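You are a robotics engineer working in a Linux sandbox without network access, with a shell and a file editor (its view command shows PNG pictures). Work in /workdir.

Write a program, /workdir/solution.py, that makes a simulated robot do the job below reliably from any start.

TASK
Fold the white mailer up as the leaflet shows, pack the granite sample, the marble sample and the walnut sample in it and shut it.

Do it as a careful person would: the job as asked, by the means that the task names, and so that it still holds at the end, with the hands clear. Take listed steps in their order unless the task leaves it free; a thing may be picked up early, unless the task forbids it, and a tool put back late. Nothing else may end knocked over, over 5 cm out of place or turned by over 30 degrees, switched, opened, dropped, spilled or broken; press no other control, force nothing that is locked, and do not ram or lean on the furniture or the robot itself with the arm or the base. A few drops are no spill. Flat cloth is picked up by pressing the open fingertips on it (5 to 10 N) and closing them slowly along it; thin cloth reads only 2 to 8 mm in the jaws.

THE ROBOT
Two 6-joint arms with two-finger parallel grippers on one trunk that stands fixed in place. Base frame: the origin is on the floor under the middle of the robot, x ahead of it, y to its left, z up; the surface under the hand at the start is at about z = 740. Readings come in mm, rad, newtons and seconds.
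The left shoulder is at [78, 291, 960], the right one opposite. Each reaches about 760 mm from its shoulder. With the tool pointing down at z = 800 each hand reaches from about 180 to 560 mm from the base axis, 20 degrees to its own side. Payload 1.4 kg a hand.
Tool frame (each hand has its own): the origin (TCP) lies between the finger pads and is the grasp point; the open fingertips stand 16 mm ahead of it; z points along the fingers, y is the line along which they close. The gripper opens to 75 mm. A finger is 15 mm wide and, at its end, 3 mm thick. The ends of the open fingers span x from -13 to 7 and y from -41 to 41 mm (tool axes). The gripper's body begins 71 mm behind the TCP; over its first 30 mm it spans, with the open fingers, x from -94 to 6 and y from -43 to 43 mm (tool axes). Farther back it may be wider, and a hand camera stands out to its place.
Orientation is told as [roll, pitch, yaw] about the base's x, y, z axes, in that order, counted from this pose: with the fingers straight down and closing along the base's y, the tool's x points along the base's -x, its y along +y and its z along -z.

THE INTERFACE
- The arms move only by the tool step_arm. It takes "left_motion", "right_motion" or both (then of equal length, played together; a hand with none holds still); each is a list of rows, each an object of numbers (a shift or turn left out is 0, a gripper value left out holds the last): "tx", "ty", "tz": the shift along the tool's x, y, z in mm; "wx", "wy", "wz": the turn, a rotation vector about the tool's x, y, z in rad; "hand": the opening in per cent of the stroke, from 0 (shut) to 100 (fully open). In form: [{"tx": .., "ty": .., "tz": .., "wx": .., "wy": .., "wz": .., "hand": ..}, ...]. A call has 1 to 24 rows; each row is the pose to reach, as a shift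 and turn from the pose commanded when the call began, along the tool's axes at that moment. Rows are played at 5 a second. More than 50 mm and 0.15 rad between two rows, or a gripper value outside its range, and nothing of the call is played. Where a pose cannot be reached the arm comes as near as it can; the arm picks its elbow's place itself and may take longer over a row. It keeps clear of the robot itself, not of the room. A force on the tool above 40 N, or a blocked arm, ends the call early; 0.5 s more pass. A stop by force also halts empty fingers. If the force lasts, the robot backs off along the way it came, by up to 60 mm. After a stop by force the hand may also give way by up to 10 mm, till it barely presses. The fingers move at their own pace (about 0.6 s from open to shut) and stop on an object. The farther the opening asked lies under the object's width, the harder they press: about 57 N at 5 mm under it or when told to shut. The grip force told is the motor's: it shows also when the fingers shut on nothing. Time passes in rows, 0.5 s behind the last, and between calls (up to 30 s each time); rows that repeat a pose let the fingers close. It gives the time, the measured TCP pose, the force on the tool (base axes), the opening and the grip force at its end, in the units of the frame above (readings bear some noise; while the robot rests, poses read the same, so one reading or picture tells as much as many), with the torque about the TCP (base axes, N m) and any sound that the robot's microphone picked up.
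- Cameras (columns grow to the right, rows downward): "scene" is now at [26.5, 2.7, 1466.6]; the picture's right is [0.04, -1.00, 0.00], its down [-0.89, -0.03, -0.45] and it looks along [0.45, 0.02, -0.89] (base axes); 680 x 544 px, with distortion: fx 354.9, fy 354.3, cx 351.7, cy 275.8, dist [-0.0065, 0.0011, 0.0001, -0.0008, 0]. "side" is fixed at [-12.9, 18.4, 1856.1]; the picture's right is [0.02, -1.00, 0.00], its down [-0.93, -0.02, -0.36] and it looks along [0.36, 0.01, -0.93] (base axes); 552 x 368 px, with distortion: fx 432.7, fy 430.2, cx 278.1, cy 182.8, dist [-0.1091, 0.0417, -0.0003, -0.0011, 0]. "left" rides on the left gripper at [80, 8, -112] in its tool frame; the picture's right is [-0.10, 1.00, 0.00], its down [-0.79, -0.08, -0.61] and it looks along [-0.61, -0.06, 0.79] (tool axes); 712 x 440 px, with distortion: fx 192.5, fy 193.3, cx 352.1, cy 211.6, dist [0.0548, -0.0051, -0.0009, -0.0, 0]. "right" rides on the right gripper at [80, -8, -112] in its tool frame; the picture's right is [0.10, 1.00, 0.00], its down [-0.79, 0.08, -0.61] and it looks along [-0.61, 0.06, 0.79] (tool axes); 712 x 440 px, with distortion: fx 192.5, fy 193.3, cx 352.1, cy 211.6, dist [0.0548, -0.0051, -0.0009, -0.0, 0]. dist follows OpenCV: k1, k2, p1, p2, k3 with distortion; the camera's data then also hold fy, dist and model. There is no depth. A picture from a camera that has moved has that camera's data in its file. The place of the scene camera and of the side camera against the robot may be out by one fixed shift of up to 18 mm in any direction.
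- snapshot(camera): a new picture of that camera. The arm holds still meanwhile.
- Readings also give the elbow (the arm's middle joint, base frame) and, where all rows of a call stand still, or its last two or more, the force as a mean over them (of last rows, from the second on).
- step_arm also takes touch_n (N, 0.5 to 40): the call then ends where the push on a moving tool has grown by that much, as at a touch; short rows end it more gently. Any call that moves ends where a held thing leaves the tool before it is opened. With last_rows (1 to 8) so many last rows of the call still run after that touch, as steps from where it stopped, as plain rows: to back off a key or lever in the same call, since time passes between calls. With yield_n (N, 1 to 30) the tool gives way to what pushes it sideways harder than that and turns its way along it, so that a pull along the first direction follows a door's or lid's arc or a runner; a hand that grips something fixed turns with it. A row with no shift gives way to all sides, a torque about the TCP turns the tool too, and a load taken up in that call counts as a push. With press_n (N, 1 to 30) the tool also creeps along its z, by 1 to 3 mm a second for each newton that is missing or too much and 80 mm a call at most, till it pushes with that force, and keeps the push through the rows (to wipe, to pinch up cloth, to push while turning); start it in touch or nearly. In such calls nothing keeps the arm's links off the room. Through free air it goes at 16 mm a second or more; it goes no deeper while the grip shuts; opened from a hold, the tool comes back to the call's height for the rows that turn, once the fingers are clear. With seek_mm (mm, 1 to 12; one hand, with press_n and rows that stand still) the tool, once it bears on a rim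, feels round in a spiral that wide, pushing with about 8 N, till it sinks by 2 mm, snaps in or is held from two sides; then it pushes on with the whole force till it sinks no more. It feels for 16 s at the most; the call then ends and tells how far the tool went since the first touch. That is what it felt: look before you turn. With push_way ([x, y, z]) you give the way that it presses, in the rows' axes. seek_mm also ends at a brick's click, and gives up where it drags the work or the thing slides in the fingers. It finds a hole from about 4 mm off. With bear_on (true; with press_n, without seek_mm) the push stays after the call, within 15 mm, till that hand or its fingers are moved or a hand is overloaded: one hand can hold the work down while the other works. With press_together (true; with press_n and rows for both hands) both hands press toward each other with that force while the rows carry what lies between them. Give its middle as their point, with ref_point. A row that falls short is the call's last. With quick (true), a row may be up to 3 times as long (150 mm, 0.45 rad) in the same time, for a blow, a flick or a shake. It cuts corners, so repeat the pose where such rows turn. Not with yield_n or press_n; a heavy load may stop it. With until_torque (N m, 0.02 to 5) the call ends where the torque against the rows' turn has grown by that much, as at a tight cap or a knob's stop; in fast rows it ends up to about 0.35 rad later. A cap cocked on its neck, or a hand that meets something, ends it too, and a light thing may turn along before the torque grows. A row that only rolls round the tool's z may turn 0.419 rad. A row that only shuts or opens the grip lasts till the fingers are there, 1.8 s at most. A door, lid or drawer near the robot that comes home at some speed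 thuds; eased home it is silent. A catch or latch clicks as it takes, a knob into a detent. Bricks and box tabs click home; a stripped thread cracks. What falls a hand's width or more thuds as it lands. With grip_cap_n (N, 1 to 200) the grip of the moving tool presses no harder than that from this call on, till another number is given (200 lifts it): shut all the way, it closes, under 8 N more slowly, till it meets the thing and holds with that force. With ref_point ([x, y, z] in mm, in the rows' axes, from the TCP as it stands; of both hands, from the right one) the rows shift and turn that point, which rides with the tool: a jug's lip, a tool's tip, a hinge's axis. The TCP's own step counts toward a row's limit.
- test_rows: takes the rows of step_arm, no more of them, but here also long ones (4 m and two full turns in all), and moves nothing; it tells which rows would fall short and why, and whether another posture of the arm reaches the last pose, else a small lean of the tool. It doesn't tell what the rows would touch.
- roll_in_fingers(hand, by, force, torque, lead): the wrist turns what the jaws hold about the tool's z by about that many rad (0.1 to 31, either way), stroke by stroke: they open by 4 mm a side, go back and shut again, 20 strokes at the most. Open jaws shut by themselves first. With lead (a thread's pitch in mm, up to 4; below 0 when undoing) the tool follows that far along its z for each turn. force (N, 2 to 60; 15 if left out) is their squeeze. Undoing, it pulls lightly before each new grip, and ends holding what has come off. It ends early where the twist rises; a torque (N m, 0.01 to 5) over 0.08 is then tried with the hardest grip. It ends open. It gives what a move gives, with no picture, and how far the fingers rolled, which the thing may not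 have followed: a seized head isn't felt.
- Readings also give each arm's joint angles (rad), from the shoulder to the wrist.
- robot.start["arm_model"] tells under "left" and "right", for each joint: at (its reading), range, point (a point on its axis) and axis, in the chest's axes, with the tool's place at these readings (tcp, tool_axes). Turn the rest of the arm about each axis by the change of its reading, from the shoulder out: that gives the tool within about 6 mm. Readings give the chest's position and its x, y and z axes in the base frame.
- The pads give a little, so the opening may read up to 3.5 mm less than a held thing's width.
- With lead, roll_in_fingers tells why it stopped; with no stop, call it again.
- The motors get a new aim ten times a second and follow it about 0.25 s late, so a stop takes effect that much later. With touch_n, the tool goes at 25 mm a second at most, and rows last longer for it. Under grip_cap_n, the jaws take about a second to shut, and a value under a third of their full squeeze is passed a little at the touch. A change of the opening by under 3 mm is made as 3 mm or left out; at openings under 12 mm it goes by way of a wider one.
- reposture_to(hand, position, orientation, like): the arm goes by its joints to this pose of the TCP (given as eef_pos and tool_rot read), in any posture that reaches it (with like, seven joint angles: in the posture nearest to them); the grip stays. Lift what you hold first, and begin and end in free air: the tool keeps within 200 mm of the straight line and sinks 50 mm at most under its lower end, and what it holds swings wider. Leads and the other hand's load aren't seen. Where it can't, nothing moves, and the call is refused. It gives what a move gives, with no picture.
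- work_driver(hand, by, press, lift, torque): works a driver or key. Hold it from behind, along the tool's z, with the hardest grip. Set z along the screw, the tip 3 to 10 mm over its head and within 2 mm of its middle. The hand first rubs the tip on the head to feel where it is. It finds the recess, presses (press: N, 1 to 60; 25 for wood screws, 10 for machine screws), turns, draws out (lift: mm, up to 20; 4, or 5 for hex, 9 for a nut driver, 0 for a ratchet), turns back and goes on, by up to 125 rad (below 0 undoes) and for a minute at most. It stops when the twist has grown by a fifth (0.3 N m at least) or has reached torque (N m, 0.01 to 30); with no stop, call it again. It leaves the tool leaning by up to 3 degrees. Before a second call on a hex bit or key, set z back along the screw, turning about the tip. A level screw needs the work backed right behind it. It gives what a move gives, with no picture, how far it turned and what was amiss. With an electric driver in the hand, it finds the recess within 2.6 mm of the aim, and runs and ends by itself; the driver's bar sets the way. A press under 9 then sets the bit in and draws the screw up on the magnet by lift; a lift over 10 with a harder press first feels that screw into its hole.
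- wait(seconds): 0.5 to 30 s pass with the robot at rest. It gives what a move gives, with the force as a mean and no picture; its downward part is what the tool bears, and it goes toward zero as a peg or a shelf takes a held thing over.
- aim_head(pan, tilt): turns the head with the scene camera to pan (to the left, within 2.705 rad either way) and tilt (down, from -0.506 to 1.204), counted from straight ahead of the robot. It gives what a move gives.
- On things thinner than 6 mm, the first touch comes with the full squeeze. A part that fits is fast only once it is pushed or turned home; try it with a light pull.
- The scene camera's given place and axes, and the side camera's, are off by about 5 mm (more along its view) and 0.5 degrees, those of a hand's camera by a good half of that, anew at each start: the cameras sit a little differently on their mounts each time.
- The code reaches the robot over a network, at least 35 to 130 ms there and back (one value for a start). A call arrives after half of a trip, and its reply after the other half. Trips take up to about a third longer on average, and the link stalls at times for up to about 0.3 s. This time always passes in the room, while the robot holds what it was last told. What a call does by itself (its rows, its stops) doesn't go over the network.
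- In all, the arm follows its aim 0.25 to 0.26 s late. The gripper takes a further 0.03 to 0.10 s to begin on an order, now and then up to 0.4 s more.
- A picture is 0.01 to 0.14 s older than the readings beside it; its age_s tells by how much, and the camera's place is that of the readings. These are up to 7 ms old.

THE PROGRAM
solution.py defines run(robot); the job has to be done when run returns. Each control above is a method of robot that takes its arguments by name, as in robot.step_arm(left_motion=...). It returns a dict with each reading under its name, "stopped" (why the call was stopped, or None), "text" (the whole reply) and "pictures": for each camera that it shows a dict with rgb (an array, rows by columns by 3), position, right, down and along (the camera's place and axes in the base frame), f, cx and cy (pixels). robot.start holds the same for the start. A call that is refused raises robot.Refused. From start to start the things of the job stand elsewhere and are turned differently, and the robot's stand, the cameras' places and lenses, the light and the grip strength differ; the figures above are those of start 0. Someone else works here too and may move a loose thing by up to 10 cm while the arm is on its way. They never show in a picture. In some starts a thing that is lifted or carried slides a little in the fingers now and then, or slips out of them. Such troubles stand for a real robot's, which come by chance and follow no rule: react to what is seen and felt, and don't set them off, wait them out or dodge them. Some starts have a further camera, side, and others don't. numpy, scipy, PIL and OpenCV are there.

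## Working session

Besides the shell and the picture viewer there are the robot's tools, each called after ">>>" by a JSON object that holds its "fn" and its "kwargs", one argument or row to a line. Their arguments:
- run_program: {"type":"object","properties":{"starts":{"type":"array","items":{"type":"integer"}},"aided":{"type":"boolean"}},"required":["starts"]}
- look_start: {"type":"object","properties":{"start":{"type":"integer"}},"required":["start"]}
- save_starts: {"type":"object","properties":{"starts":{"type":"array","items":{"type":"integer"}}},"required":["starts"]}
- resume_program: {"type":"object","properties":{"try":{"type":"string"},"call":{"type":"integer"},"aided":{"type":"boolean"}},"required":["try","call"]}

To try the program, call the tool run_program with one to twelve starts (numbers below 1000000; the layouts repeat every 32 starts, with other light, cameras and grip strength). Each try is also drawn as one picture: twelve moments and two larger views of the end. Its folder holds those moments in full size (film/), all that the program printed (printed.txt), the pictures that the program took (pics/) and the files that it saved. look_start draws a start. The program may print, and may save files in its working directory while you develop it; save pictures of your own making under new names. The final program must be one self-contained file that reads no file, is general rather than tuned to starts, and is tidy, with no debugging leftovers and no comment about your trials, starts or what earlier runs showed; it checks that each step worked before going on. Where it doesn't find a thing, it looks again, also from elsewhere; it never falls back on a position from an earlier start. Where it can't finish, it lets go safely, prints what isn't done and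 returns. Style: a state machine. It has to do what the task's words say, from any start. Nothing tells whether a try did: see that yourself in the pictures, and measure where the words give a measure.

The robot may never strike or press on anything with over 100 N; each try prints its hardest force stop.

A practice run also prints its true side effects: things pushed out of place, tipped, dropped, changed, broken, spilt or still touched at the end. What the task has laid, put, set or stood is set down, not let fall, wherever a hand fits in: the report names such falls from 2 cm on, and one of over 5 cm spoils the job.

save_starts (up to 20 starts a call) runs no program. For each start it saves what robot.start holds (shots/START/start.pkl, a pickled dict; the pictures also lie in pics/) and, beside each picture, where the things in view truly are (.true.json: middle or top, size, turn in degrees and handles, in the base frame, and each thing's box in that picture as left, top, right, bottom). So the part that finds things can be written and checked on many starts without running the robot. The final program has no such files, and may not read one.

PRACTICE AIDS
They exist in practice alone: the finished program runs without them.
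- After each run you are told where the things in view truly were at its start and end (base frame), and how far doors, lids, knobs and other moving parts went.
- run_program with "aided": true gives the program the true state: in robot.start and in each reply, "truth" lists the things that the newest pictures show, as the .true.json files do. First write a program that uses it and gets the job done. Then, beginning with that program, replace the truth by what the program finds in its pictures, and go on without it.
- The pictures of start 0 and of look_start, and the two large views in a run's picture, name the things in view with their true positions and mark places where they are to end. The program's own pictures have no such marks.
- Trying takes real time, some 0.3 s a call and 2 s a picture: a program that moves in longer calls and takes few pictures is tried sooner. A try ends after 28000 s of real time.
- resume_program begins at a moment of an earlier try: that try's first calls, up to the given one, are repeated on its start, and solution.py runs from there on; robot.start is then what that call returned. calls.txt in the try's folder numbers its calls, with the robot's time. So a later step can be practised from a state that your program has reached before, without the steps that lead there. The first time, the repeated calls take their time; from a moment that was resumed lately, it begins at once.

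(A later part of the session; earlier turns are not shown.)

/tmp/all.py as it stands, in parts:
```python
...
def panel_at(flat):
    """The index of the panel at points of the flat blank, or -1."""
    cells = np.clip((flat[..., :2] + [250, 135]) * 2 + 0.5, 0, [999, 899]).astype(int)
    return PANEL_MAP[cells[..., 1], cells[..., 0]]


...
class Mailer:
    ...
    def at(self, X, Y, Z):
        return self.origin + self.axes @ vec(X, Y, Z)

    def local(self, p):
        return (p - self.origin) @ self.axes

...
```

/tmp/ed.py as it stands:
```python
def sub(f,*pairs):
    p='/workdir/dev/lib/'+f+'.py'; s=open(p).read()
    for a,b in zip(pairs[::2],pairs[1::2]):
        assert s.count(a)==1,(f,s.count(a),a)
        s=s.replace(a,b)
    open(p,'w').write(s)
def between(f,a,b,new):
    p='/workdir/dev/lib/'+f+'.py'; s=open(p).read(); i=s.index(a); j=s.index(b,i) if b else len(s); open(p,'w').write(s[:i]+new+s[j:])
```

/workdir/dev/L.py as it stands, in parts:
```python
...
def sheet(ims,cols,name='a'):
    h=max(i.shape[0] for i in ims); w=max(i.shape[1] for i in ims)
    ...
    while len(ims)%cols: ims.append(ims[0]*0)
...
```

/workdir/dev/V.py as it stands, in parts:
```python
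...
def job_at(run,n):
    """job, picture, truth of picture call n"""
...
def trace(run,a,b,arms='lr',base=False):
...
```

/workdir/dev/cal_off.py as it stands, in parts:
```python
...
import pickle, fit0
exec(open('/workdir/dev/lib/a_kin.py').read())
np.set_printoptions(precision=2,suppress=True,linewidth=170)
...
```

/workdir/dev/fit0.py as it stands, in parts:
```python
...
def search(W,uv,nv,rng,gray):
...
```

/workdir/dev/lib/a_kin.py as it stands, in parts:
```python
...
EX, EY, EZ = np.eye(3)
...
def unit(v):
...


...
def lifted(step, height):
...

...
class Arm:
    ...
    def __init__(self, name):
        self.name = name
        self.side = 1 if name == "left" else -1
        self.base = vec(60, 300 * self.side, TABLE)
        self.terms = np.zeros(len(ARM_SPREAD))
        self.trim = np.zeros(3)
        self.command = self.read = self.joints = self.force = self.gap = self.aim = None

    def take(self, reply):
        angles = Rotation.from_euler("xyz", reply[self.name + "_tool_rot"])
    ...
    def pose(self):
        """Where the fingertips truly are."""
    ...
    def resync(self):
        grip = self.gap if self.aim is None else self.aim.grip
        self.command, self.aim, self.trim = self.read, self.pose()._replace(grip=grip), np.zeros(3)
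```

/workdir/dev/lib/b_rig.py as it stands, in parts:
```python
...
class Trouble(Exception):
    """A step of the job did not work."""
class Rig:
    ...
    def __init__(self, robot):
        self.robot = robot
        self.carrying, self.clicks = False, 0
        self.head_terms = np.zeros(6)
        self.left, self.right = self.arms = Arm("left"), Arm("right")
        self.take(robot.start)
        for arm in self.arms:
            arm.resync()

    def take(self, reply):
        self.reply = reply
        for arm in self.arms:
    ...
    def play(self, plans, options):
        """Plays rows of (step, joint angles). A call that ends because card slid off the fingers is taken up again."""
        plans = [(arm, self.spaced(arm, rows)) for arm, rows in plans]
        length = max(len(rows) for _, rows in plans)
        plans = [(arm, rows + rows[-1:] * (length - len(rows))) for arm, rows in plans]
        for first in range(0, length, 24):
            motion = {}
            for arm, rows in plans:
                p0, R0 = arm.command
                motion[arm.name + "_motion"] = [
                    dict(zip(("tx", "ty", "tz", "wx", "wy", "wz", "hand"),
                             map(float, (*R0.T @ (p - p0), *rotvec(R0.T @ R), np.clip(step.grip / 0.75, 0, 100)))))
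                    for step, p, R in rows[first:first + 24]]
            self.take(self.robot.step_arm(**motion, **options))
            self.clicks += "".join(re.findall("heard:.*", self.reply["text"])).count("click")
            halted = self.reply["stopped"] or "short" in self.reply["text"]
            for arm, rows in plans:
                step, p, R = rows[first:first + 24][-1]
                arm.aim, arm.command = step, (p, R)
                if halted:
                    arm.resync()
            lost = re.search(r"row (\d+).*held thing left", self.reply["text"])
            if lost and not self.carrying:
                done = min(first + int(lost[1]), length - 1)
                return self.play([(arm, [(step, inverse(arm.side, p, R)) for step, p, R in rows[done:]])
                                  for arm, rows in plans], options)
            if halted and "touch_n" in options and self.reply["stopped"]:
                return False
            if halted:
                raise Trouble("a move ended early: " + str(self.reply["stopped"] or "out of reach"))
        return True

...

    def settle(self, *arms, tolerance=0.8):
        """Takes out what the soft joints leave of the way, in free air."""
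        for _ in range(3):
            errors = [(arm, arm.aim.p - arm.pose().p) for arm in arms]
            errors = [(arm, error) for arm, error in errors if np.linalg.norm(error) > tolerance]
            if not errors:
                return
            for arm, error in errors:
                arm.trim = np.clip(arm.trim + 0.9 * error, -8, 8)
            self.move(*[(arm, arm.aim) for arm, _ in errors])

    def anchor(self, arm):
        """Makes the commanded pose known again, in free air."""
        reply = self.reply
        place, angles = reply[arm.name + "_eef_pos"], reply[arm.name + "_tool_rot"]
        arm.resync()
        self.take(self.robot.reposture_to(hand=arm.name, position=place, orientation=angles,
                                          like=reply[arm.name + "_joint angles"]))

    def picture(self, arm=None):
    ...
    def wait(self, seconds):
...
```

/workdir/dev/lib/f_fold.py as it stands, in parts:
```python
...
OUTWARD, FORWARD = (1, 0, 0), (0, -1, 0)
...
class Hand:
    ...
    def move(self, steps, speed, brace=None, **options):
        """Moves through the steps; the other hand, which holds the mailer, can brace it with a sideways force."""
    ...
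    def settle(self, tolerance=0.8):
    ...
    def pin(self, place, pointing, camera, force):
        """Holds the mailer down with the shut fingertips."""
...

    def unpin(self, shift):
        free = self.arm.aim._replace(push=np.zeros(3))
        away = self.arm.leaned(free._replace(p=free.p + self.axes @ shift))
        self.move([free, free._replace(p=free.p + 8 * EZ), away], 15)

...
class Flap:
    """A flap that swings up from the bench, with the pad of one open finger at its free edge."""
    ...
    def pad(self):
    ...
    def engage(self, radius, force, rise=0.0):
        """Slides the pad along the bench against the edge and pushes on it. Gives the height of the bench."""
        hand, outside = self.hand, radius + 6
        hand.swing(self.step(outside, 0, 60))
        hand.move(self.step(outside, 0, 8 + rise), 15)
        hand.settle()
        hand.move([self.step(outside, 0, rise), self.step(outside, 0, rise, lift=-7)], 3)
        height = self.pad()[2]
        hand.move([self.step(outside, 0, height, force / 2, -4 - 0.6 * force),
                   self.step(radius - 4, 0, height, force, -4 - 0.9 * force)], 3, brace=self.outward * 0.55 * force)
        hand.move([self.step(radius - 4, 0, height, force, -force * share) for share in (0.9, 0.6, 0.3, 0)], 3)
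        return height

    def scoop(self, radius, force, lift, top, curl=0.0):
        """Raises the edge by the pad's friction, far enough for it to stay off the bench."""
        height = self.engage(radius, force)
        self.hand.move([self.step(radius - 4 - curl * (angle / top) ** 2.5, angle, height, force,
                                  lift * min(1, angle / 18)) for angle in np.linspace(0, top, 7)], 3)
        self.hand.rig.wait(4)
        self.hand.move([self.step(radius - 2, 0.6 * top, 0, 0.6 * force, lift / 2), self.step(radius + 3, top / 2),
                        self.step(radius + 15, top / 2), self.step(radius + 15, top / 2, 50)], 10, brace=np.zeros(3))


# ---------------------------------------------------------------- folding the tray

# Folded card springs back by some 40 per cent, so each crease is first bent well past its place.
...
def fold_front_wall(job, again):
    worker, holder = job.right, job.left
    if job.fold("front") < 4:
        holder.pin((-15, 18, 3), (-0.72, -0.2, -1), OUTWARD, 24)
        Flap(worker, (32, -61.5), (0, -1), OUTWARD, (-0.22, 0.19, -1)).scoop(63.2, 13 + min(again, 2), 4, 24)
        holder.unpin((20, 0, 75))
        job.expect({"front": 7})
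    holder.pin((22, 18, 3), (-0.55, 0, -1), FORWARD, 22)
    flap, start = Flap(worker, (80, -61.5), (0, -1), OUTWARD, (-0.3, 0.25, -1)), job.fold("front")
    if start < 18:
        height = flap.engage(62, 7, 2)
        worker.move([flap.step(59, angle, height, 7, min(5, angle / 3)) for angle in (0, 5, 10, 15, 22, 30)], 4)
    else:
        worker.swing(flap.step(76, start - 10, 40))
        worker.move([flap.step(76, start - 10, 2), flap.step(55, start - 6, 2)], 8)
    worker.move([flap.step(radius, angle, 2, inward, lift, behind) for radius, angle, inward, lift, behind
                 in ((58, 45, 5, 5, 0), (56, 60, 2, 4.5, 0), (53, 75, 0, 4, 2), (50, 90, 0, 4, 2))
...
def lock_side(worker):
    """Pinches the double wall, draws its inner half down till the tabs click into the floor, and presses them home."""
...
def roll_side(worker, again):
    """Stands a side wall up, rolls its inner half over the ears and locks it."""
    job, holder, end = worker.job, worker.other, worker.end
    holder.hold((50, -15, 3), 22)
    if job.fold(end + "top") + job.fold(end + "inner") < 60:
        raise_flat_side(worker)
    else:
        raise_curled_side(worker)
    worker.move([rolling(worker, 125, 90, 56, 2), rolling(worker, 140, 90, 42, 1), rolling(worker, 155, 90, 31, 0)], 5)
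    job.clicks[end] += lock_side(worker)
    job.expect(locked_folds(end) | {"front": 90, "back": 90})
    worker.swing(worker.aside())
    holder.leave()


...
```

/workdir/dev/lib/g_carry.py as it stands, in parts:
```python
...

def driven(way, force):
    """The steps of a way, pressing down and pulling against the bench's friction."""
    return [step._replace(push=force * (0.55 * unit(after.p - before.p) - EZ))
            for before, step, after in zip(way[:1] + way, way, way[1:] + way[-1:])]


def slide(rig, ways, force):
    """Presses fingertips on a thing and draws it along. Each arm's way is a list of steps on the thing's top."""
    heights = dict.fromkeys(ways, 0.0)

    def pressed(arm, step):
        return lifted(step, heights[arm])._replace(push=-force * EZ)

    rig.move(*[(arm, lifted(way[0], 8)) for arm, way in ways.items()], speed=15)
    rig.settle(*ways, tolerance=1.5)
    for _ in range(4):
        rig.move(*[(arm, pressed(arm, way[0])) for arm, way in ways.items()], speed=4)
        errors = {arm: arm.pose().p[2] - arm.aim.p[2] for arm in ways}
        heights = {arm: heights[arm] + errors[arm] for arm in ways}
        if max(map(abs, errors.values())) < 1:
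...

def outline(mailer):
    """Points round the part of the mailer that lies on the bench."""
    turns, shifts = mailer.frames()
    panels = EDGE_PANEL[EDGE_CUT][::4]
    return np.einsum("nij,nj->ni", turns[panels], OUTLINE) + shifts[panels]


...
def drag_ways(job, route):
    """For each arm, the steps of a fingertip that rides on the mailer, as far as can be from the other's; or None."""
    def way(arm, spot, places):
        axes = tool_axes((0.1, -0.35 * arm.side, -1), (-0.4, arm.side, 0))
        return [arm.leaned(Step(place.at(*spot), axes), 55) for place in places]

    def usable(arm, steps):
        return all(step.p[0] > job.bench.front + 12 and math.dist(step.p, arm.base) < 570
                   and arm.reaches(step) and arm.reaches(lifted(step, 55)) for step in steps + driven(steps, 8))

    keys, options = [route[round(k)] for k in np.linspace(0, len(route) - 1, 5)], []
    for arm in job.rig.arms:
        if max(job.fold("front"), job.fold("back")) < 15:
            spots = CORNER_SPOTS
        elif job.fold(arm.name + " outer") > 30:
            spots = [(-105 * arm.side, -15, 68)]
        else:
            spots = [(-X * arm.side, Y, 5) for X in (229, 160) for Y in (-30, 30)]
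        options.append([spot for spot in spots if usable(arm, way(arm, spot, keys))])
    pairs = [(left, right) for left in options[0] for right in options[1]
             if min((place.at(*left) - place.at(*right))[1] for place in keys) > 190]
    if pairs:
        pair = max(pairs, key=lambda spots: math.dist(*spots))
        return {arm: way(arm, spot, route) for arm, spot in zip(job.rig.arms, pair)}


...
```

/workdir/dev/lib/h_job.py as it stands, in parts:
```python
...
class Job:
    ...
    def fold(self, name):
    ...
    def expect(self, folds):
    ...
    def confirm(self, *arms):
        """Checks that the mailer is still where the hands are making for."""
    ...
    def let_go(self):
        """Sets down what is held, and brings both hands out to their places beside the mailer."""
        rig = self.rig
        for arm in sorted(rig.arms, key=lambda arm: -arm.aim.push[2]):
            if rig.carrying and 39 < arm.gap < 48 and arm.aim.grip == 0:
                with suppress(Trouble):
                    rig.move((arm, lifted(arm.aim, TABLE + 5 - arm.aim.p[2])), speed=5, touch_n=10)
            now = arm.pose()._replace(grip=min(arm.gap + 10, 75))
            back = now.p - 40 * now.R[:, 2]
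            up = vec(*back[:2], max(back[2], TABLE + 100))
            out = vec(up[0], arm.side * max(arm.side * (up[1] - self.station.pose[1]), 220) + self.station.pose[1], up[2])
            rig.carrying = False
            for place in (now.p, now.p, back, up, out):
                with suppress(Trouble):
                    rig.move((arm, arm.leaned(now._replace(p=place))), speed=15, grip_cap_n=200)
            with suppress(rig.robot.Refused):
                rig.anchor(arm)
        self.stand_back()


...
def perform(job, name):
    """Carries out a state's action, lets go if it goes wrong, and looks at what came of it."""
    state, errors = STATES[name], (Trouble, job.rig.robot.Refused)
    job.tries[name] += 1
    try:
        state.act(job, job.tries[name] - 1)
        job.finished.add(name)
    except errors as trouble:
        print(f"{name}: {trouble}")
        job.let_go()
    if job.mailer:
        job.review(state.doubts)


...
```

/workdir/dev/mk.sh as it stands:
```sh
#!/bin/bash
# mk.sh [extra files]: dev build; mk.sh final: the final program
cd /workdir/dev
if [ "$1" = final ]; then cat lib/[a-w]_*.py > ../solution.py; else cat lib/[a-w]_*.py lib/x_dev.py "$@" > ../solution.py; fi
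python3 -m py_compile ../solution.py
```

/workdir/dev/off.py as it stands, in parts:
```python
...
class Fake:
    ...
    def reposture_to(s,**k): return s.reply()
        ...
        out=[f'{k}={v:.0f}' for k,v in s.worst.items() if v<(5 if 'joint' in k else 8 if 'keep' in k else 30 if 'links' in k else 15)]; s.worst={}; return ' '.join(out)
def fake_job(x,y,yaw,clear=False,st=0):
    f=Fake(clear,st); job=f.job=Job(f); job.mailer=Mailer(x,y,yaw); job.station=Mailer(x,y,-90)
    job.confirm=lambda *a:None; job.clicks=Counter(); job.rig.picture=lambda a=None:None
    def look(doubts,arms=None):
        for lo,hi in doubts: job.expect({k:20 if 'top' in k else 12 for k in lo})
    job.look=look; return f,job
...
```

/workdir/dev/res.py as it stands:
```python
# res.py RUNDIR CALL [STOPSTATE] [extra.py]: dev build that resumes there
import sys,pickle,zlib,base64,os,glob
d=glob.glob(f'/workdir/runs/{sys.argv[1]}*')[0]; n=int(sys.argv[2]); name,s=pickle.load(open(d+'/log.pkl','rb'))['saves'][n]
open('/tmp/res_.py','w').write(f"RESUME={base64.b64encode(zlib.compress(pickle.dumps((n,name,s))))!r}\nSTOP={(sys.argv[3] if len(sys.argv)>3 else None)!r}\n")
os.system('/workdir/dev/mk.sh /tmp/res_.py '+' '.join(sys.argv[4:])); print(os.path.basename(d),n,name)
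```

```bash
cd /workdir/dev; cat ed.py; cat > /tmp/p.py <<'E'
exec(open('/workdir/dev/ed.py').read())
sub('b_rig.py','''        length = max(len(rows) for _, rows in plans)
''','''        length = max(len(rows) for _, rows in plans)
        holding = [(arm, arm.aim) for arm in self.arms if arm not in dict(plans)]
''','''                arm.aim, arm.command = step, (p, R)
                if halted:
                    arm.resync()
            lost = re.search(r"row (\\d+).*held thing left", self.reply["text"])
            if lost and not self.carrying:
''','''                arm.aim, arm.command = step, (p, R)
            for arm in self.arms if self.reply["stopped"] else dict(plans) if halted else ():
                arm.resync()
            lost = re.search(r"row (\\d+).*held thing left", self.reply["text"])
            if lost and not self.carrying:
                if holding:
                    self.move(*holding, speed=4)
''','''    def settle(self, *arms, tolerance=0.8):
        """Takes out what the soft joints leave of the way, in free air."""
        for _ in range(3):
            errors = [(arm, arm.aim.p - arm.pose().p) for arm in arms]
''','''    def settle(self, *arms, tolerance=0.8, **pressing):
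        """Takes out what the soft joints leave of the way: in free air, or along a top that is pressed on."""
        for _ in range(3):
            errors = [(arm, (arm.aim.p - arm.pose().p) * [1, 1, not pressing]) for arm in arms]
''','''for arm, _ in errors])

    def anchor(self, arm):
        """Makes the commanded pose known again, in free air."""
        reply = self.reply
        place, angles = reply[arm.name + "_eef_pos"], reply[arm.name + "_tool_rot"]
        arm.resync()
        self.take(self.robot.reposture_to(hand=arm.name, position=place, orientation=angles,
                                          like=reply[arm.name + "_joint angles"]))
''','''for arm in arms], **pressing)

    def anchor(self, *arms):
        """Makes the commanded poses known again, in free air."""
        for arm in arms:
            place, angles, joints = (self.reply[arm.name + key] for key in ("_eef_pos", "_tool_rot", "_joint angles"))
            arm.resync()
            with suppress(self.robot.Refused):
                self.take(self.robot.reposture_to(hand=arm.name, position=place, orientation=angles, like=joints))
                arm.adrift = False
''','''            arm.resync()

    def take''','''            arm.resync()
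            arm.adrift = False

    def take''')
sub('a_kin.py','''        self.command = self.read = self.joints = self.force = self.gap = self.aim = None
''','''        self.command = self.read = self.joints = self.force = self.gap = self.aim = None
        self.adrift = False
''','''        grip = self.gap if self.aim is None else self.aim.grip
        self.command, self.aim, self.trim = self.read, self.pose()._replace(grip=grip), np.zeros(3)
''','''        """Takes the measured pose for the commanded one, as the robot does after a stop; that is only nearly true."""
        grip = self.gap if self.aim is None else self.aim.grip
        self.command, self.aim, self.trim = self.read, self.pose()._replace(grip=grip), np.zeros(3)
        self.adrift = True
''')
sub('h_job.py','''            with suppress(rig.robot.Refused):
                rig.anchor(arm)
''','''            rig.anchor(arm)
''','''    if job.mailer:
        job.review''','''    job.rig.anchor(*[arm for arm in job.rig.arms if arm.adrift])
    if job.mailer:
        job.review''')
between('g_carry.py','def driven(','def outline(','''def driven(way, force):
    """The steps of a way, pulling against the friction that pressing with that force brings."""
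    return [step._replace(push=0.6 * force * unit(after.p - before.p))
            for before, step, after in zip(way[:1] + way, way, way[1:] + way[-1:])]


def slide(rig, ways, force):
    """Presses fingertips on a thing and draws it along. Each arm's way is a list of steps on the thing's top."""
    rig.move(*[(arm, lifted(way[0], 8)) for arm, way in ways.items()], speed=15)
    rig.settle(*ways, tolerance=1.5)
    rig.move(*[(arm, [lifted(way[0], 4)] * 8) for arm, way in ways.items()], press_n=force)
    rig.move(*[(arm, [lifted(step, 4) for step in driven(way, force)]) for arm, way in ways.items()],
             speed=50, press_n=force)
    rig.settle(*ways, tolerance=3, press_n=force)
    rig.move(*[(arm, [lifted(way[-1], height) for height in (4, 20, 60)]) for arm, way in ways.items()], speed=15)
    rig.anchor(*ways)


''')
sub('f_fold.py','''        hand.move([self.step(outside, 0, height, force / 2, -4 - 0.6 * force),
                   self.step(radius - 4, 0, height, force, -4 - 0.9 * force)], 3, brace=self.outward * 0.55 * force)
        hand.move([self.step(radius - 4, 0, height, force, -force * share) for share in (0.9, 0.6, 0.3, 0)], 3)
        return height
''','''        lead = [self.step(outside, 0, height, first / 2, -4 - 0.6 * first)]
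        for push in sorted({first, force}):
            hand.move(lead + [self.step(radius - 4, 0, height, push, -4 - 0.9 * push)], 3,
                      brace=self.outward * 0.6 * push)
            hand.move([self.step(radius - 4, 0, height, push, -push * share) for share in (0.9, 0.6, 0.3, 0)], 3)
            lead = []
        return height
''','''        hand, outside = self.hand, radius + 6
''','''        hand, outside, first = self.hand, radius + 6, 7 if force > 10 else force
''','''        """Raises the edge by the pad's friction, far enough for it to stay off the bench."""
''','''        """Raises the edge by the pad's friction, far enough for it to stay off the bench. False if it slipped."""
''','''        self.hand.rig.wait(4)
        self.hand.move([self.step(radius - 2, 0.6 * top, 0, 0.6 * force, lift / 2), self.step(radius + 3, top / 2),
                        self.step(radius + 15, top / 2), self.step(radius + 15, top / 2, 50)], 10, brace=np.zeros(3))
''','''        self.hand.rig.wait(4)
        held = np.linalg.norm(self.pad()) > radius - curl - 25
        down = [self.step(radius - 2, 0.6 * top, 0, 0.6 * force, lift / 2), self.step(radius + 3, top / 2),
                self.step(radius + 15, top / 2)]
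        self.hand.move(down * held + [self.step(radius + 15, top / 2, 50)], 10, brace=np.zeros(3))
        return held
''','''    if job.fold("front") < 4:
        holder.pin((-15, 18, 3), (-0.72, -0.2, -1), OUTWARD, 24)
        Flap(worker, (32, -61.5), (0, -1), OUTWARD, (-0.22, 0.19, -1)).scoop(63.2, 13 + min(again, 2), 4, 24)
        holder.unpin((20, 0, 75))
        job.expect({"front": 7})
    holder.pin((22, 18, 3), (-0.55, 0, -1), FORWARD, 22)
''','''    holder.pin((10, 18, 3), (-0.6, -0.1, -1), (0.7, -1, 0), 22)
    if job.fold("front") < 4:
        if not Flap(worker, (33, -61.5), (0, -1), OUTWARD, (0.03, 0.19, -1)).scoop(63.2, 13 + min(again, 3), 4, 24):
            raise Trouble("the front wall slipped off the finger")
        job.expect({"front": 7})
        job.confirm(worker.arm)
''','''    job.clicks[end] += lock_side(worker)
''','''    holder.ease(8)
    job.clicks[end] += lock_side(worker)
''','''    def unpin(self, shift):''','''    def ease(self, force):
        self.move(self.arm.aim._replace(push=-force * EZ), 4)

    def unpin(self, shift):''')
E
python3 /tmp/p.py; cat > /tmp/e.py <<'E'
E
python3 res.py 055_start13 97 "lift lid"
```

```text
def sub(f,*pairs):
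    p='/workdir/dev/lib/'+f+'.py'; s=open(p).read()
    for a,b in zip(pairs[::2],pairs[1::2]):
        assert s.count(a)==1,(f,s.count(a),a)
        s=s.replace(a,b)
    open(p,'w').write(s)
def between(f,a,b,new):
    p='/workdir/dev/lib/'+f+'.py'; s=open(p).read(); i=s.index(a); j=s.index(b,i) if b else len(s); open(p,'w').write(s[:i]+new+s[j:])
055_start13 97 bring mailerTraceback (most recent call last):
  File "/tmp/p.py", line 2, in <module>
    sub('b_rig.py','''        length = max(len(rows) for _, rows in plans)
    ~~~^^^^^^^^^^^^^^^^^^^^^^^^^^^^^^^^^^^^^^^^^^^^^^^^^^^^^^^^^^^^^^^^^^^
    ''','''        length = max(len(rows) for _, rows in plans)
    ^^^^^^^^^^^^^^^^^^^^^^^^^^^^^^^^^^^^^^^^^^^^^^^^^^^^^^^^^^^
    ...<44 lines>...
    
    
        def take''')
        ^^^^^^^^^^^^
  File "<string>", line 2, in sub
FileNotFoundError: [Errno 2] No such file or directory: '/workdir/dev/lib/b_rig.py.py'
```

>>> {"fn": "resume_program", "kwargs": {
  "try": "055_start13",
  "call": 97,
  "aided": true
}}

```text
start 13: the program ran to its end; ended at 782 s after 391 calls; force stops 0; side effects: none; picture: runs/061_start13/film.png
truly, at the start (base frame, mm): white mailer middle [489.0, -65.0, 741.0], turned 21.0 degrees; granite sample middle [431.0, 466.0, 749.0], turned -141.0 degrees; white mailer inside top [487.0, -62.0, 743.0], turned 21.0 degrees; marble sample middle [555.0, 349.0, 749.0], turned -99.0 degrees; walnut sample middle [565.0, -255.0, 749.0], turned -162.0 degrees; white mailer tuck flap middle [392.0, 189.0, 741.0], turned to -0.0 degrees (shut 90.0, open 0.0); white mailer lid middle [423.0, 107.0, 741.0], turned to -0.0 degrees (shut 90.0, open 0.0); white mailer left lid wing middle [310.0, 66.0, 741.0], turned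 to 0.0 degrees (shut 90.0, open 0.0); white mailer right lid wing middle [536.0, 151.0, 741.0], turned to 0.0 degrees (shut 90.0, open 0.0); white mailer back wall middle [456.0, 22.0, 741.0], turned to -0.0 degrees (shut 90.0, open 0.0); white mailer left back ear middle [332.0, -26.0, 741.0], turned to 0.0 degrees (shut 90.0, open 0.0); white mailer left front ear middle [397.0, -198.0, 741.0], turned to -0.0 degrees (shut 90.0, open 0.0); white mailer right back ear middle [580.0, 67.0, 741.0], turned to 0.0 degrees (shut 90.0, open 0.0); white mailer left inner wall middle [293.0, -139.0, 741.0], turned to 0.0 degrees (shut 90.0, open 0.0); white mailer left outer wall middle [358.0, -115.0, 741.0], turned to 0.0 degrees (shut 90.0, open 0.0); white mailer left wall top middle [325.0, -127.0, 741.0], turned to 0.0 degrees (shut 90.0, open 0.0)
truly, at the end (base frame, mm): white mailer middle [389.0, -14.0, 742.0], turned -88.0 degrees; granite sample middle [431.0, 466.0, 749.0], turned -141.0 degrees; white mailer inside top [393.0, -14.0, 743.0], turned -88.0 degrees; marble sample middle [555.0, 349.0, 749.0], turned -99.0 degrees; walnut sample middle [501.0, -364.0, 749.0], turned -170.0 degrees; white mailer left inner wall middle [382.0, 195.0, 742.0], turned to 0.0 degrees (shut 90.0, open 0.0); white mailer right inner wall middle [397.0, -223.0, 742.0], turned to 0.0 degrees (shut 90.0, open 0.0); white mailer left wall top middle [383.0, 161.0, 742.0], turned to -0.0 degrees (shut 90.0, open 0.0); white mailer right wall top middle [396.0, -188.0, 742.0], turned to -0.0 degrees (shut 90.0, open 0.0); white mailer right front ear middle [302.0, -149.0, 742.0], turned to 0.0 degrees (shut 90.0, open 0.0); white mailer left outer wall middle [385.0, 126.0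, 742.0], turned to 0.0 degrees (shut 90.0, open 0.0); white mailer right outer wall middle [394.0, -154.0, 742.0], turned to 0.0 degrees (shut 90.0, open 0.0); white mailer left front ear middle [293.0, 115.0, 742.0], turned to 0.0 degrees (shut 90.0, open 0.0); white mailer left back ear middle [477.0, 122.0, 742.0], turned to 0.1 degrees (shut 90.0, open 0.0); white mailer right back ear middle [486.0, -143.0, 742.0], turned to 0.0 degrees (shut 90.0, open 0.0); white mailer front wall middle [297.0, -17.0, 742.0], turned to 1.0 degrees (shut 90.0, open 0.0)
truly, parts that move: white mailer tuck flap turns from 90 (shut) to 0 (open) degrees: -0 at the start, -0.2 to -0 on the way, -0 at the end; white mailer lid turns from 90 (shut) to 0 (open) degrees: -0 at the start, -0 to 0.1 on the way, -0 at the end; white mailer left lid wing turns from 90 (shut) to 0 (open) degrees: 0 at the start, 0 to 0 on the way, 0 at the end; white mailer right lid wing turns from 90 (shut) to 0 (open) degrees: 0 at the start, 0 to 0 on the way, 0 at the end; white mailer back wall turns from 90 (shut) to 0 (open) degrees: -0 at the start, -0 to -0 on the way, -0 at the end; white mailer left back ear turns from 90 (shut) to 0 (open) degrees: 0 at the start, 0 to 0.1 on the way, 0.1 at the end; white mailer left front ear turns from 90 (shut) to 0 (open) degrees: -0 at the start, -0 to -0 on the way, 0 at the end; white mailer right back ear turns from 90 (shut) to 0 (open) degrees: 0 at the start, 0 to 0 on the way, 0 at the end
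end front wall {'bring mailer': 7, 'place mailer': 3, 'front wall': 4}
```

```bash
cd /workdir/dev; grep -v track ../runs/061_start13/log.txt | cut -c1-260 | head -40
```

```text
[97] >>> bring mailer 3 t=0 real=151
[112]    = [405.5 -52.7 -59.1]/[405. -52. -59.] 
[112] >>> bring mailer 4 t=167 real=179
[127]    = [406.6 -38.9 -69.3]/[406. -38. -69.] 
[127] >>> bring mailer 5 t=188 real=208
[141]    = [413.4 -25.  -79.2]/[413. -25. -79.] 
[141] >>> bring mailer 6 t=207 real=240
[156]    = [409.4 -21.3 -81.6]/[410. -21. -81.] 
[156] >>> bring mailer 7 t=226 real=269
[170]    = [402.2 -17.5 -84.5]/[402. -17. -84.] 
[170] >>> place mailer  t=244 real=297
[184]    = [394.8 -15.  -86.9]/[395. -14. -87.] 
[184] >>> place mailer 1 t=259 real=324
[199]    = [391.4 -14.8 -87.9]/[391. -14. -88.] 
[199] >>> place mailer 2 t=275 real=349
[213]    = [390.3 -14.6 -88.2]/[390. -14. -88.] 
[213] >>> refine calibration  t=290 real=372
[250]    = [388.3 -15.6 -88. ]/[390. -14. -88.] 
[250] >>> front wall  t=338 real=440
[294]    = [388.6 -15.3 -87.6]/[391. -14. -88.] 
[294] >>> front wall 1 t=422 real=580
[338]    = [389.4 -14.8 -87.2]/[391. -14. -87.] 
[338] >>> front wall 2 t=507 real=720
[380]    = [390.2 -15.1 -86.7]/[392. -14. -87.] 
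[380] >>> front wall 3 t=591 real=861
[425]    = [391.3 -14.9 -86.1]/[393. -14. -86.] 
[425] >>> place mailer 3 t=678 real=1002
[439]    = [387.3 -14.2 -88.5]/[389. -12. -88.] 
[439] >>> front wall 4 t=695 real=1029
[488]    = [387.8 -14.8 -88. ]/[389. -14. -88.] 
[488] STOPPED at front wall t=782 real=1177
```

```bash
cd /workdir/dev; sed -i "s/\(sub\|between\)('\([a-z_]*\)\.py'/\1('\2'/" /tmp/p.py; grep -c "adrift" lib/*.py | tr '\n' ' '; python3 /tmp/p.py && grep -c "adrift" lib/*.py | tr '\n' ' ' && python3 res.py 055_start13 97 "lift lid" && python3 off.py 382 -10 -90
```

```text
lib/a_kin.py:0 lib/b_rig.py:0 lib/c_box.py:0 lib/d_see.py:0 lib/e_bench.py:0 lib/f_fold.py:0 lib/g_carry.py:0 lib/h_job.py:0 lib/x_dev.py:0 lib/a_kin.py:2 lib/b_rig.py:2 lib/c_box.py:0 lib/d_see.py:0 lib/e_bench.py:0 lib/f_fold.py:0 lib/g_carry.py:0 lib/h_job.py:1 lib/x_dev.py:0 055_start13 97 bring mailerTraceback (most recent call last):
  File "/workdir/dev/off.py", line 93, in <module>
    f,out=run_folds(*map(float,sys.argv[1:4]),len(sys.argv)>4)
          ~~~~~~~~~^^^^^^^^^^^^^^^^^^^^^^^^^^^^^^^^^^^^^^^^^^^
  File "/workdir/dev/off.py", line 86, in run_folds
    try: STATES[name].act(job,0); out[name]=f.report()
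         ~~~~~~~~~~~~~~~~^^^^^^^
  File "/workdir/dev/lib/f_fold.py", line 154, in fold_front_wall
    if not Flap(worker, (33, -61.5), (0, -1), OUTWARD, (0.03, 0.19, -1)).scoop(63.2, 13 + min(again, 3), 4, 24):
           ~~~~~~~~~~~~~~~~~~~~~~~~~~~~~~~~~~~~~~~~~~~~~~~~~~~~~~~~~~~~~~~~~~~^^^^^^^^^^^^^^^^^^^^^^^^^^^^^^^^^
  File "/workdir/dev/lib/f_fold.py", line 127, in scoop
    self.hand.move(down * held + [self.step(radius + 15, top / 2, 50)], 10, brace=np.zeros(3))
                   ~~~~~^~~~~~
TypeError: can't multiply sequence by non-int of type 'numpy.bool'
```

```bash
cd /workdir/dev; cat > /tmp/p.py <<'E'
exec(open('/workdir/dev/ed.py').read())
sub('f_fold','''self.hand.move(down * held + [self.step(radius + 15, top / 2, 50)], 10, brace=np.zeros(3))''','''self.hand.move((down if held else []) + [self.step(radius + 15, top / 2, 50)], 10, brace=np.zeros(3))''')
E
python3 /tmp/p.py; sed -i 's/^def fake_job/_scoop=Flap.scoop\nFlap.scoop=lambda *a:_scoop(*a) or True\ndef fake_job/' off.py; python3 off.py 382 -10 -90 && python3 res.py 055_start13 97 "lift lid"
```

```text
left side : links=24
right side : links=24
rows 2691 calls 265
055_start13 97 bring mailer
```

>>> {"fn": "resume_program", "kwargs": {
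  "try": "055_start13",
  "call": 97,
  "aided": true
}}

```text
start 13: the program ran to its end; ended at 375 s after 154 calls; force stops 0; side effects: none; picture: runs/062_start13/film.png
truly, at the start (base frame, mm): white mailer middle [489.0, -65.0, 741.0], turned 21.0 degrees; granite sample middle [431.0, 466.0, 749.0], turned -141.0 degrees; white mailer inside top [487.0, -62.0, 743.0], turned 21.0 degrees; marble sample middle [555.0, 349.0, 749.0], turned -99.0 degrees; walnut sample middle [565.0, -255.0, 749.0], turned -162.0 degrees; white mailer tuck flap middle [392.0, 189.0, 741.0], turned to -0.0 degrees (shut 90.0, open 0.0); white mailer lid middle [423.0, 107.0, 741.0], turned to -0.0 degrees (shut 90.0, open 0.0); white mailer left lid wing middle [310.0, 66.0, 741.0], turned to 0.0 degrees (shut 90.0, open 0.0); white mailer right lid wing middle [536.0, 151.0, 741.0], turned to 0.0 degrees (shut 90.0, open 0.0); white mailer back wall middle [456.0, 22.0, 741.0], turned to -0.0 degrees (shut 90.0, open 0.0); white mailer left back ear middle [332.0, -26.0, 741.0], turned to 0.0 degrees (shut 90.0, open 0.0); white mailer left front ear middle [397.0, -198.0, 741.0], turned to -0.0 degrees (shut 90.0, open 0.0); white mailer right back ear middle [580.0, 67.0, 741.0], turned to 0.0 degrees (shut 90.0, open 0.0); white mailer left inner wall middle [293.0, -139.0, 741.0], turned to 0.0 degrees (shut 90.0, open 0.0); white mailer left outer wall middle [358.0, -115.0, 741.0], turned to 0.0 degrees (shut 90.0, open 0.0); white mailer left wall top middle [325.0, -127.0, 741.0], turned to 0.0 degrees (shut 90.0, open 0.0)
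truly, at the end (base frame, mm): white mailer middle [382.0, -10.0, 742.0], turned -85.0 degrees; granite sample middle [431.0, 466.0, 749.0], turned -141.0 degrees; white mailer inside top [386.0, -9.0, 743.0], turned -85.0 degrees; marble sample middle [555.0, 349.0, 749.0], turned -99.0 degrees; walnut sample middle [501.0, -364.0, 749.0], turned -170.0 degrees; white mailer left inner wall middle [363.0, 199.0, 742.0], turned to 0.0 degrees (shut 90.0, open 0.0); white mailer right front ear middle [317.0, -142.0, 773.0], turned to -40.6 degrees (shut 90.0, open 0.0); white mailer right inner wall middle [401.0, -218.0, 742.0], turned to 0.0 degrees (shut 90.0, open 0.0); white mailer left wall top middle [366.0, 164.0, 742.0], turned to -0.0 degrees (shut 90.0, open 0.0); white mailer right wall top middle [398.0, -184.0, 742.0], turned to -0.0 degrees (shut 90.0, open 0.0); white mailer left front ear middle [294.0, 108.0, 773.0], turned to -40.6 degrees (shut 90.0, open 0.0); white mailer left outer wall middle [369.0, 130.0, 742.0], turned to 0.0 degrees (shut 90.0, open 0.0); white mailer right outer wall middle [395.0, -149.0, 742.0], turned to 0.0 degrees (shut 90.0, open 0.0); white mailer left back ear middle [461.0, 130.0, 742.0], turned to 0.0 degrees (shut 90.0, open 0.0); white mailer right back ear middle [485.0, -133.0, 742.0], turned to 0.0 degrees (shut 90.0, open 0.0); white mailer front wall middle [323.0, -15.0, 773.0], turned to 94.5 degrees (shut 90.0, open 0.0)
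truly, parts that move: white mailer tuck flap turns from 90 (shut) to 0 (open) degrees: -0 at the start, -0 to -0 on the way, -0 at the end; white mailer lid turns from 90 (shut) to 0 (open) degrees: -0 at the start, -0 to 0.1 on the way, 0 at the end; white mailer left lid wing turns from 90 (shut) to 0 (open) degrees: 0 at the start, 0 to 0 on the way, 0 at the end; white mailer right lid wing turns from 90 (shut) to 0 (open) degrees: 0 at the start, 0 to 0 on the way, 0 at the end; white mailer back wall turns from 90 (shut) to 0 (open) degrees: -0 at the start, -0.1 to -0 on the way, -0 at the end; white mailer left back ear turns from 90 (shut) to 0 (open) degrees: 0 at the start, 0 to 0 on the way, 0 at the end; white mailer left front ear turns from 90 (shut) to 0 (open) degrees: -0 at the start, -72.6 to -0 on the way, -40.6 at the end; white mailer right back ear turns from 90 (shut) to 0 (open) degrees: 0 at the start, 0 to 0 on the way, 0 at the end
end lift lid {'bring mailer': 6}
```

```bash
cd /workdir/dev; grep -v track ../runs/062_start13/log.txt | cut -c1-260 | head -40
```

```text
[97] >>> bring mailer 3 t=0 real=0
[112]    = [401.7 -48.9 -59.6]/[401. -48. -59.] 
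[112] >>> bring mailer 4 t=169 real=29
[127]    = [398.9 -38.7 -65.9]/[399. -38. -66.] 
[127] >>> bring mailer 5 t=190 real=57
[143]    = [394.5 -26.8 -72.8]/[394. -27. -73.] 
[143] >>> bring mailer 6 t=212 real=85
[158]    = [386.7 -16.2 -79.8]/[387. -16. -80.] 
[158] >>> place mailer  t=231 real=111
[173]    = [381.9  -9.8 -85.1]/[382.  -9. -85.] 
[173] >>> refine calibration  t=249 real=129
[210]    = [379.7 -11.4 -85. ]/[382.  -9. -85.] 
[210] >>> front wall  t=297 real=184
[251]    = [380.2 -11.4 -84.8]/[382. -10. -85.] front=93/94 lfe=-38/-41 rfe=-39/-41 
[251] END STOP
[251] STOPPED at lift lid t=374 real=325
```

```bash
cd /workdir/dev; cat > /tmp/t.py <<'E'
exec(open('/workdir/dev/V.py').read())
trace('062_start13',98,126,base=True)
job=job_at('062_start13',99)[0]
for a,sp in zip(job.rig.arms,job.rig.arms): print(a.name,job.mailer.local(a.aim.p))
E
python3 /tmp/t.py; grep track ../runs/062_start13/log.txt | head -8
```

```text
98 l aim[294.6 135.4  58.5] at[295.7 136.4  59.7] F[-1  1  2] g0 r aim[ 525.6 -264.4   58.5] at[ 525.6 -263.6   58.9] F[-1  0  1] g0
100 l aim[294.6 135.4  11.5] at[293.8 135.8  12.3] F[0 1 3] g0 r aim[ 525.6 -264.4   11.5] at[ 525.9 -264.    12.4] F[0 0 1] g0
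101 l aim[294.6 135.4   7.5] at[293.8 135.    5.4] F[2 0 9] g0 r aim[ 525.6 -264.4    7.5] at[ 525.3 -261.5    5.4] F[-4  0 11] g0
102 l aim[424.  217.    7.5] at[439.7 214.7   3.9] F[ 2  0 -1] g0 r aim[ 340.  -237.     7.5] at[ 352.9 -232.     2.6] F[ 7 -2  5] g0
103 l aim[424.  217.    7.5] at[448.4 215.9   3.2] F[4 0 3] g0 r aim[ 340.  -237.     7.5] at[ 345.4 -231.6    1.9] F[ 4 -2  9] g0
104 l aim[424.  217.    7.5] at[448.1 216.1   2.5] F[-2  1  8] g0 r aim[ 340.  -237.     7.5] at[ 344.6 -232.6    1.9] F[5 1 8] g0
105 l aim[424.  217.    7.5] at[447.8 216.4   2.1] F[-2 -1 11] g0 r aim[ 340.  -237.     7.5] at[ 344.8 -232.4    1.9] F[ 4  1 10] g0
106 l aim[417.8 217.8  48.1] at[417.8 217.8  48.1] F[ 1  0 -3] g0 r aim[ 340.  -237.    63.5] at[ 332.1 -240.9   53.8] F[ 1  0 -2] g0
107 l aim[417.8 217.8  48.1] at[417.7 217.8  47.9] F[ 3 -1 -1] g0 r aim[ 332.2 -240.9   53.8] at[ 332.2 -240.9   53.8] F[0 0 0] g0
108 l aim[417.8 217.8  48.1] at[417.7 218.   48.1] F[ 1  0 -1] g0 r aim[ 332.2 -240.9   53.8] at[ 332.  -240.7   53.7] F[0 1 0] g0
109 l aim[332. 225. 130.] at[333.2 224.8 129.8] F[ 5 -1  0] g0 r aim[ 332. -245.  130.] at[ 331.1 -244.9  128.9] F[ 0  0 -1] g0
113 l aim[322.9 168.1  58.5] at[322.8 168.4  58.2] F[1 0 1] g0 r aim[ 480.5 -265.9   58.5] at[ 479.6 -266.1   58.6] F[-5  1  0] g0
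115 l aim[322.9 168.1  11.5] at[323.3 167.9  12.9] F[-1  0  3] g0 r aim[ 480.5 -265.9   11.5] at[ 480.5 -266.4   12.4] F[-2  0  2] g0
116 l aim[322.9 168.1   7.5] at[323.2 166.8   4.9] F[-3  3 12] g0 r aim[ 480.5 -265.9    7.5] at[ 480.2 -264.8    5.4] F[-5 -1 10] g0
117 l aim[424.  217.    7.5] at[440.6 213.    3.1] F[-5  0  1] g0 r aim[ 340.  -237.     7.5] at[ 347.3 -232.9    2.8] F[ 7 -2  4] g0
118 l aim[424.  217.    7.5] at[451.7 215.4   3.2] F[ 3 -1  6] g0 r aim[ 340.  -237.     7.5] at[ 344.3 -232.9    2.4] F[6 0 8] g0
119 l aim[424.  217.    7.5] at[451.6 215.7   2.3] F[-3 -2  9] g0 r aim[ 340.  -237.     7.5] at[ 342.7 -233.5    1.9] F[6 0 6] g0
120 l aim[424.  217.    7.5] at[451.5 215.8   2.1] F[-3 -1 11] g0 r aim[ 340.  -237.     7.5] at[ 342.9 -233.5    1.7] F[ 3  0 11] g0
121 l aim[419.4 217.5  46.5] at[419.4 217.5  46.5] F[ 0  0 -2] g0 r aim[ 340.  -237.    63.5] at[ 332.5 -240.8   53.4] F[ 0  0 -2] g0
122 l aim[419.4 217.5  46.5] at[419.3 217.6  46.2] F[1 1 0] g0 r aim[ 332.6 -240.7   53.4] at[ 332.6 -240.7   53.4] F[ 0  1 -2] g0
123 l aim[419.4 217.5  46.5] at[419.3 217.6  46.2] F[0 1 0] g0 r aim[ 332.6 -240.7   53.4] at[ 332.5 -240.6   53.3] F[ 0  0 -1] g0
124 l aim[332. 225. 130.] at[332.4 225.2 130. ] F[ 1  1 -3] g0 r aim[ 332. -245.  130.] at[ 333.2 -244.5  129.9] F[ 1  0 -2] g0
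left [-227.    42.    58.5]
right [227.  -42.   58.5]
[112]    track 3 share 0.16 moved 11.1 [384.5  -1.4 -91.3]
[112]    track 3 share 0.93 moved 5.3 [401.6 -48.8 -59.6]
[112]    track 3 share 0.93 moved 12.4 [401.6 -48.8 -59.6]
[112]    track 3 share 0.93 moved 27.0 [401.7 -48.9 -59.6]
[114]    track 1 share 1.00 moved 3.8 [402.2 -52.2 -59.3]
[127]    track 3 share 0.15 moved 5.8 [379.5  -9.6 -88.4]
[127]    track 3 share 0.91 moved 18.8 [398.9 -38.7 -65.9]
[127]    track 3 share 0.91 moved 13.4 [398.8 -38.6 -66. ]
```

```bash
cd /workdir/dev; cat > /tmp/p.py <<'E'
exec(open('/workdir/dev/ed.py').read())
sub('g_carry','''    keys, options = [''','''    def runway(spot):
        """How far the fingertip can slip ahead before it drops off the card."""
        ahead = unit(keys[0].local(keys[1].at(*spot)) - spot)
        return 5 * np.cumprod(panel_at(spot + ahead * np.arange(5, 85, 5)[:, None]) >= 0).sum()

    keys, options = [''','''key=lambda spots: math.dist(*spots))''','''key=lambda spots: math.dist(*spots) + 2 * min(map(runway, spots)))''')
E
python3 /tmp/p.py && python3 res.py 055_start13 97 "refine calibration"
```

```text
055_start13 97 bring mailer
```

>>> {"fn": "resume_program", "kwargs": {
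  "try": "055_start13",
  "call": 97,
  "aided": true
}}

```text
start 13: the program ran to its end; ended at 245 s after 80 calls; force stops 0; side effects: none; picture: runs/063_start13/film.png
truly, at the start (base frame, mm): white mailer middle [489.0, -65.0, 741.0], turned 21.0 degrees; granite sample middle [431.0, 466.0, 749.0], turned -141.0 degrees; white mailer inside top [487.0, -62.0, 743.0], turned 21.0 degrees; marble sample middle [555.0, 349.0, 749.0], turned -99.0 degrees; walnut sample middle [565.0, -255.0, 749.0], turned -162.0 degrees; white mailer tuck flap middle [392.0, 189.0, 741.0], turned to -0.0 degrees (shut 90.0, open 0.0); white mailer lid middle [423.0, 107.0, 741.0], turned to -0.0 degrees (shut 90.0, open 0.0); white mailer left lid wing middle [310.0, 66.0, 741.0], turned to 0.0 degrees (shut 90.0, open 0.0); white mailer right lid wing middle [536.0, 151.0, 741.0], turned to 0.0 degrees (shut 90.0, open 0.0); white mailer back wall middle [456.0, 22.0, 741.0], turned to -0.0 degrees (shut 90.0, open 0.0); white mailer left back ear middle [332.0, -26.0, 741.0], turned to 0.0 degrees (shut 90.0, open 0.0); white mailer left front ear middle [397.0, -198.0, 741.0], turned to -0.0 degrees (shut 90.0, open 0.0); white mailer right back ear middle [580.0, 67.0, 741.0], turned to 0.0 degrees (shut 90.0, open 0.0); white mailer left inner wall middle [293.0, -139.0, 741.0], turned to 0.0 degrees (shut 90.0, open 0.0); white mailer left outer wall middle [358.0, -115.0, 741.0], turned to 0.0 degrees (shut 90.0, open 0.0); white mailer left wall top middle [325.0, -127.0, 741.0], turned to 0.0 degrees (shut 90.0, open 0.0)
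truly, at the end (base frame, mm): white mailer middle [375.0, -11.0, 742.0], turned -87.0 degrees; granite sample middle [431.0, 466.0, 749.0], turned -141.0 degrees; white mailer inside top [379.0, -10.0, 743.0], turned -87.0 degrees; marble sample middle [555.0, 349.0, 749.0], turned -99.0 degrees; walnut sample middle [501.0, -364.0, 749.0], turned -170.0 degrees; white mailer left inner wall middle [363.0, 198.0, 742.0], turned to 0.0 degrees (shut 90.0, open 0.0); white mailer right inner wall middle [386.0, -219.0, 742.0], turned to 0.0 degrees (shut 90.0, open 0.0); white mailer left wall top middle [365.0, 164.0, 742.0], turned to -0.0 degrees (shut 90.0, open 0.0); white mailer right wall top middle [384.0, -185.0, 742.0], turned to -0.0 degrees (shut 90.0, open 0.0); white mailer right front ear middle [290.0, -148.0, 742.0], turned to 0.0 degrees (shut 90.0, open 0.0); white mailer left outer wall middle [367.0, 129.0, 742.0], turned to 0.0 degrees (shut 90.0, open 0.0); white mailer right outer wall middle [382.0, -150.0, 742.0], turned to 0.0 degrees (shut 90.0, open 0.0); white mailer left front ear middle [276.0, 117.0, 742.0], turned to 0.0 degrees (shut 90.0, open 0.0); white mailer left back ear middle [459.0, 127.0, 742.0], turned to 0.0 degrees (shut 90.0, open 0.0); white mailer right back ear middle [473.0, -138.0, 742.0], turned to 0.0 degrees (shut 90.0, open 0.0); white mailer front wall middle [282.0, -16.0, 742.0], turned to 0.0 degrees (shut 90.0, open 0.0)
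truly, parts that move: white mailer tuck flap turns from 90 (shut) to 0 (open) degrees: -0 at the start, -0 to -0 on the way, -0 at the end; white mailer lid turns from 90 (shut) to 0 (open) degrees: -0 at the start, -0 to -0 on the way, -0 at the end; white mailer left lid wing turns from 90 (shut) to 0 (open) degrees: 0 at the start, 0 to 0 on the way, 0 at the end; white mailer right lid wing turns from 90 (shut) to 0 (open) degrees: 0 at the start, 0 to 0 on the way, 0 at the end; white mailer back wall turns from 90 (shut) to 0 (open) degrees: -0 at the start, -0 to -0 on the way, -0 at the end; white mailer left back ear turns from 90 (shut) to 0 (open) degrees: 0 at the start, 0 to 0 on the way, 0 at the end; white mailer left front ear turns from 90 (shut) to 0 (open) degrees: -0 at the start, -0 to -0 on the way, 0 at the end; white mailer right back ear turns from 90 (shut) to 0 (open) degrees: 0 at the start, 0 to 0 on the way, 0 at the end
end refine calibration {'bring mailer': 3, 'place mailer': 3}
```

```bash
cd /workdir/dev; grep -v track ../runs/063_start13/log.txt | cut -c1-200 | head -20; cat > /tmp/t.py <<'E'
exec(open('/workdir/dev/V.py').read())
trace('063_start13',100,106,base=True)
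job=job_at('063_start13',99)[0]
for a,sp in zip(job.rig.arms,job.rig.arms): print(a.name,job.mailer.local(a.aim.p))
E
python3 /tmp/t.py
```

```text
[97] >>> bring mailer 3 t=0 real=0
[114]    = [383.9 -28.4 -77.1]/[384. -29. -77.] 
[114] >>> place mailer  t=172 real=38
[129]    = [374.6 -18.5 -83.2]/[374. -19. -83.] 
[129] >>> place mailer 1 t=191 real=57
[146]    = [372.2 -14.4 -85.7]/[372. -14. -86.] 
[146] >>> place mailer 2 t=210 real=77
[161]    = [373.7 -14.  -86.2]/[374. -14. -86.] 
[161] >>> place mailer 3 t=227 real=94
[177]    = [374.8 -10.8 -87. ]/[375. -11. -87.] 
[177] END STOP
[177] STOPPED at refine calibration t=244 real=112
101 l aim[230.7  80.8  11.5] at[230.5  81.   11.7] F[ 0 -1  3] g0 r aim[ 589.4 -209.8   11.5] at[ 588.9 -208.1   13.1] F[-11  -1   2] g0
102 l aim[230.7  80.8  11.5] at[230.5  81.   11.7] F[0 0 1] g0 r aim[ 589.4 -209.8   11.5] at[ 590.3 -209.6   12.3] F[-4  0  1] g0
103 l aim[230.7  80.8   7.5] at[229.7  80.7   4.9] F[-1  2 11] g0 r aim[ 589.4 -209.8    7.5] at[ 590.  -206.5    5.3] F[-6 -2 11] g0
104 l aim[340.  217.    7.5] at[359.8 219.5   3.7] F[-3  0  1] g0 r aim[ 424.  -237.     7.5] at[ 445.  -228.4    3.4] F[ 4  0 12] g0
105 l aim[340.  217.    7.5] at[360.4 219.4   2.9] F[2 1 6] g0 r aim[ 424.  -237.     7.5] at[ 435.6 -232.     3.7] F[ 8  1 12] g0
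106 l aim[340.  217.    7.5] at[360.3 219.1   2.4] F[-2  3 11] g0 r aim[ 424.  -237.     7.5] at[ 435.1 -232.     3.5] F[ 7  1 12] g0
left [-227.   -42.    58.5]
right [227.   42.   58.5]
```

```bash
cd /workdir/dev; grep -h "locate" ../runs/055_start{0,9,6,15,1,20,13}/log.txt | cut -c1-110 | awk '{$1=$1};1' | awk '$0!~/xx/' | head -70 | paste - - | column -t -s$'\t' | cut -c1-200; cat > /tmp/t.py <<'E'
exec(open('/workdir/dev/V.py').read())
ims=[]
for run,n,kind in(('055_start9',729,'marble'),('055_start0',41,'marble'),('055_start6',632,'marble'),('055_start15',750,'marble'),('055_start0',609,'granite'),('055_start21',33,'marble')):
    job,p,T=job_at(run,n); im=p.rgb[:,:,::-1].copy(); im=cv2.resize(im,(534,330),interpolation=cv2.INTER_AREA); cv2.putText(im,f'{run} {n}',(3,14),0,.5,(0,0,255)); ims.append(im)
sheet(ims,3)
E
python3 /tmp/t.py
```

```text
bash: column: command not found
```

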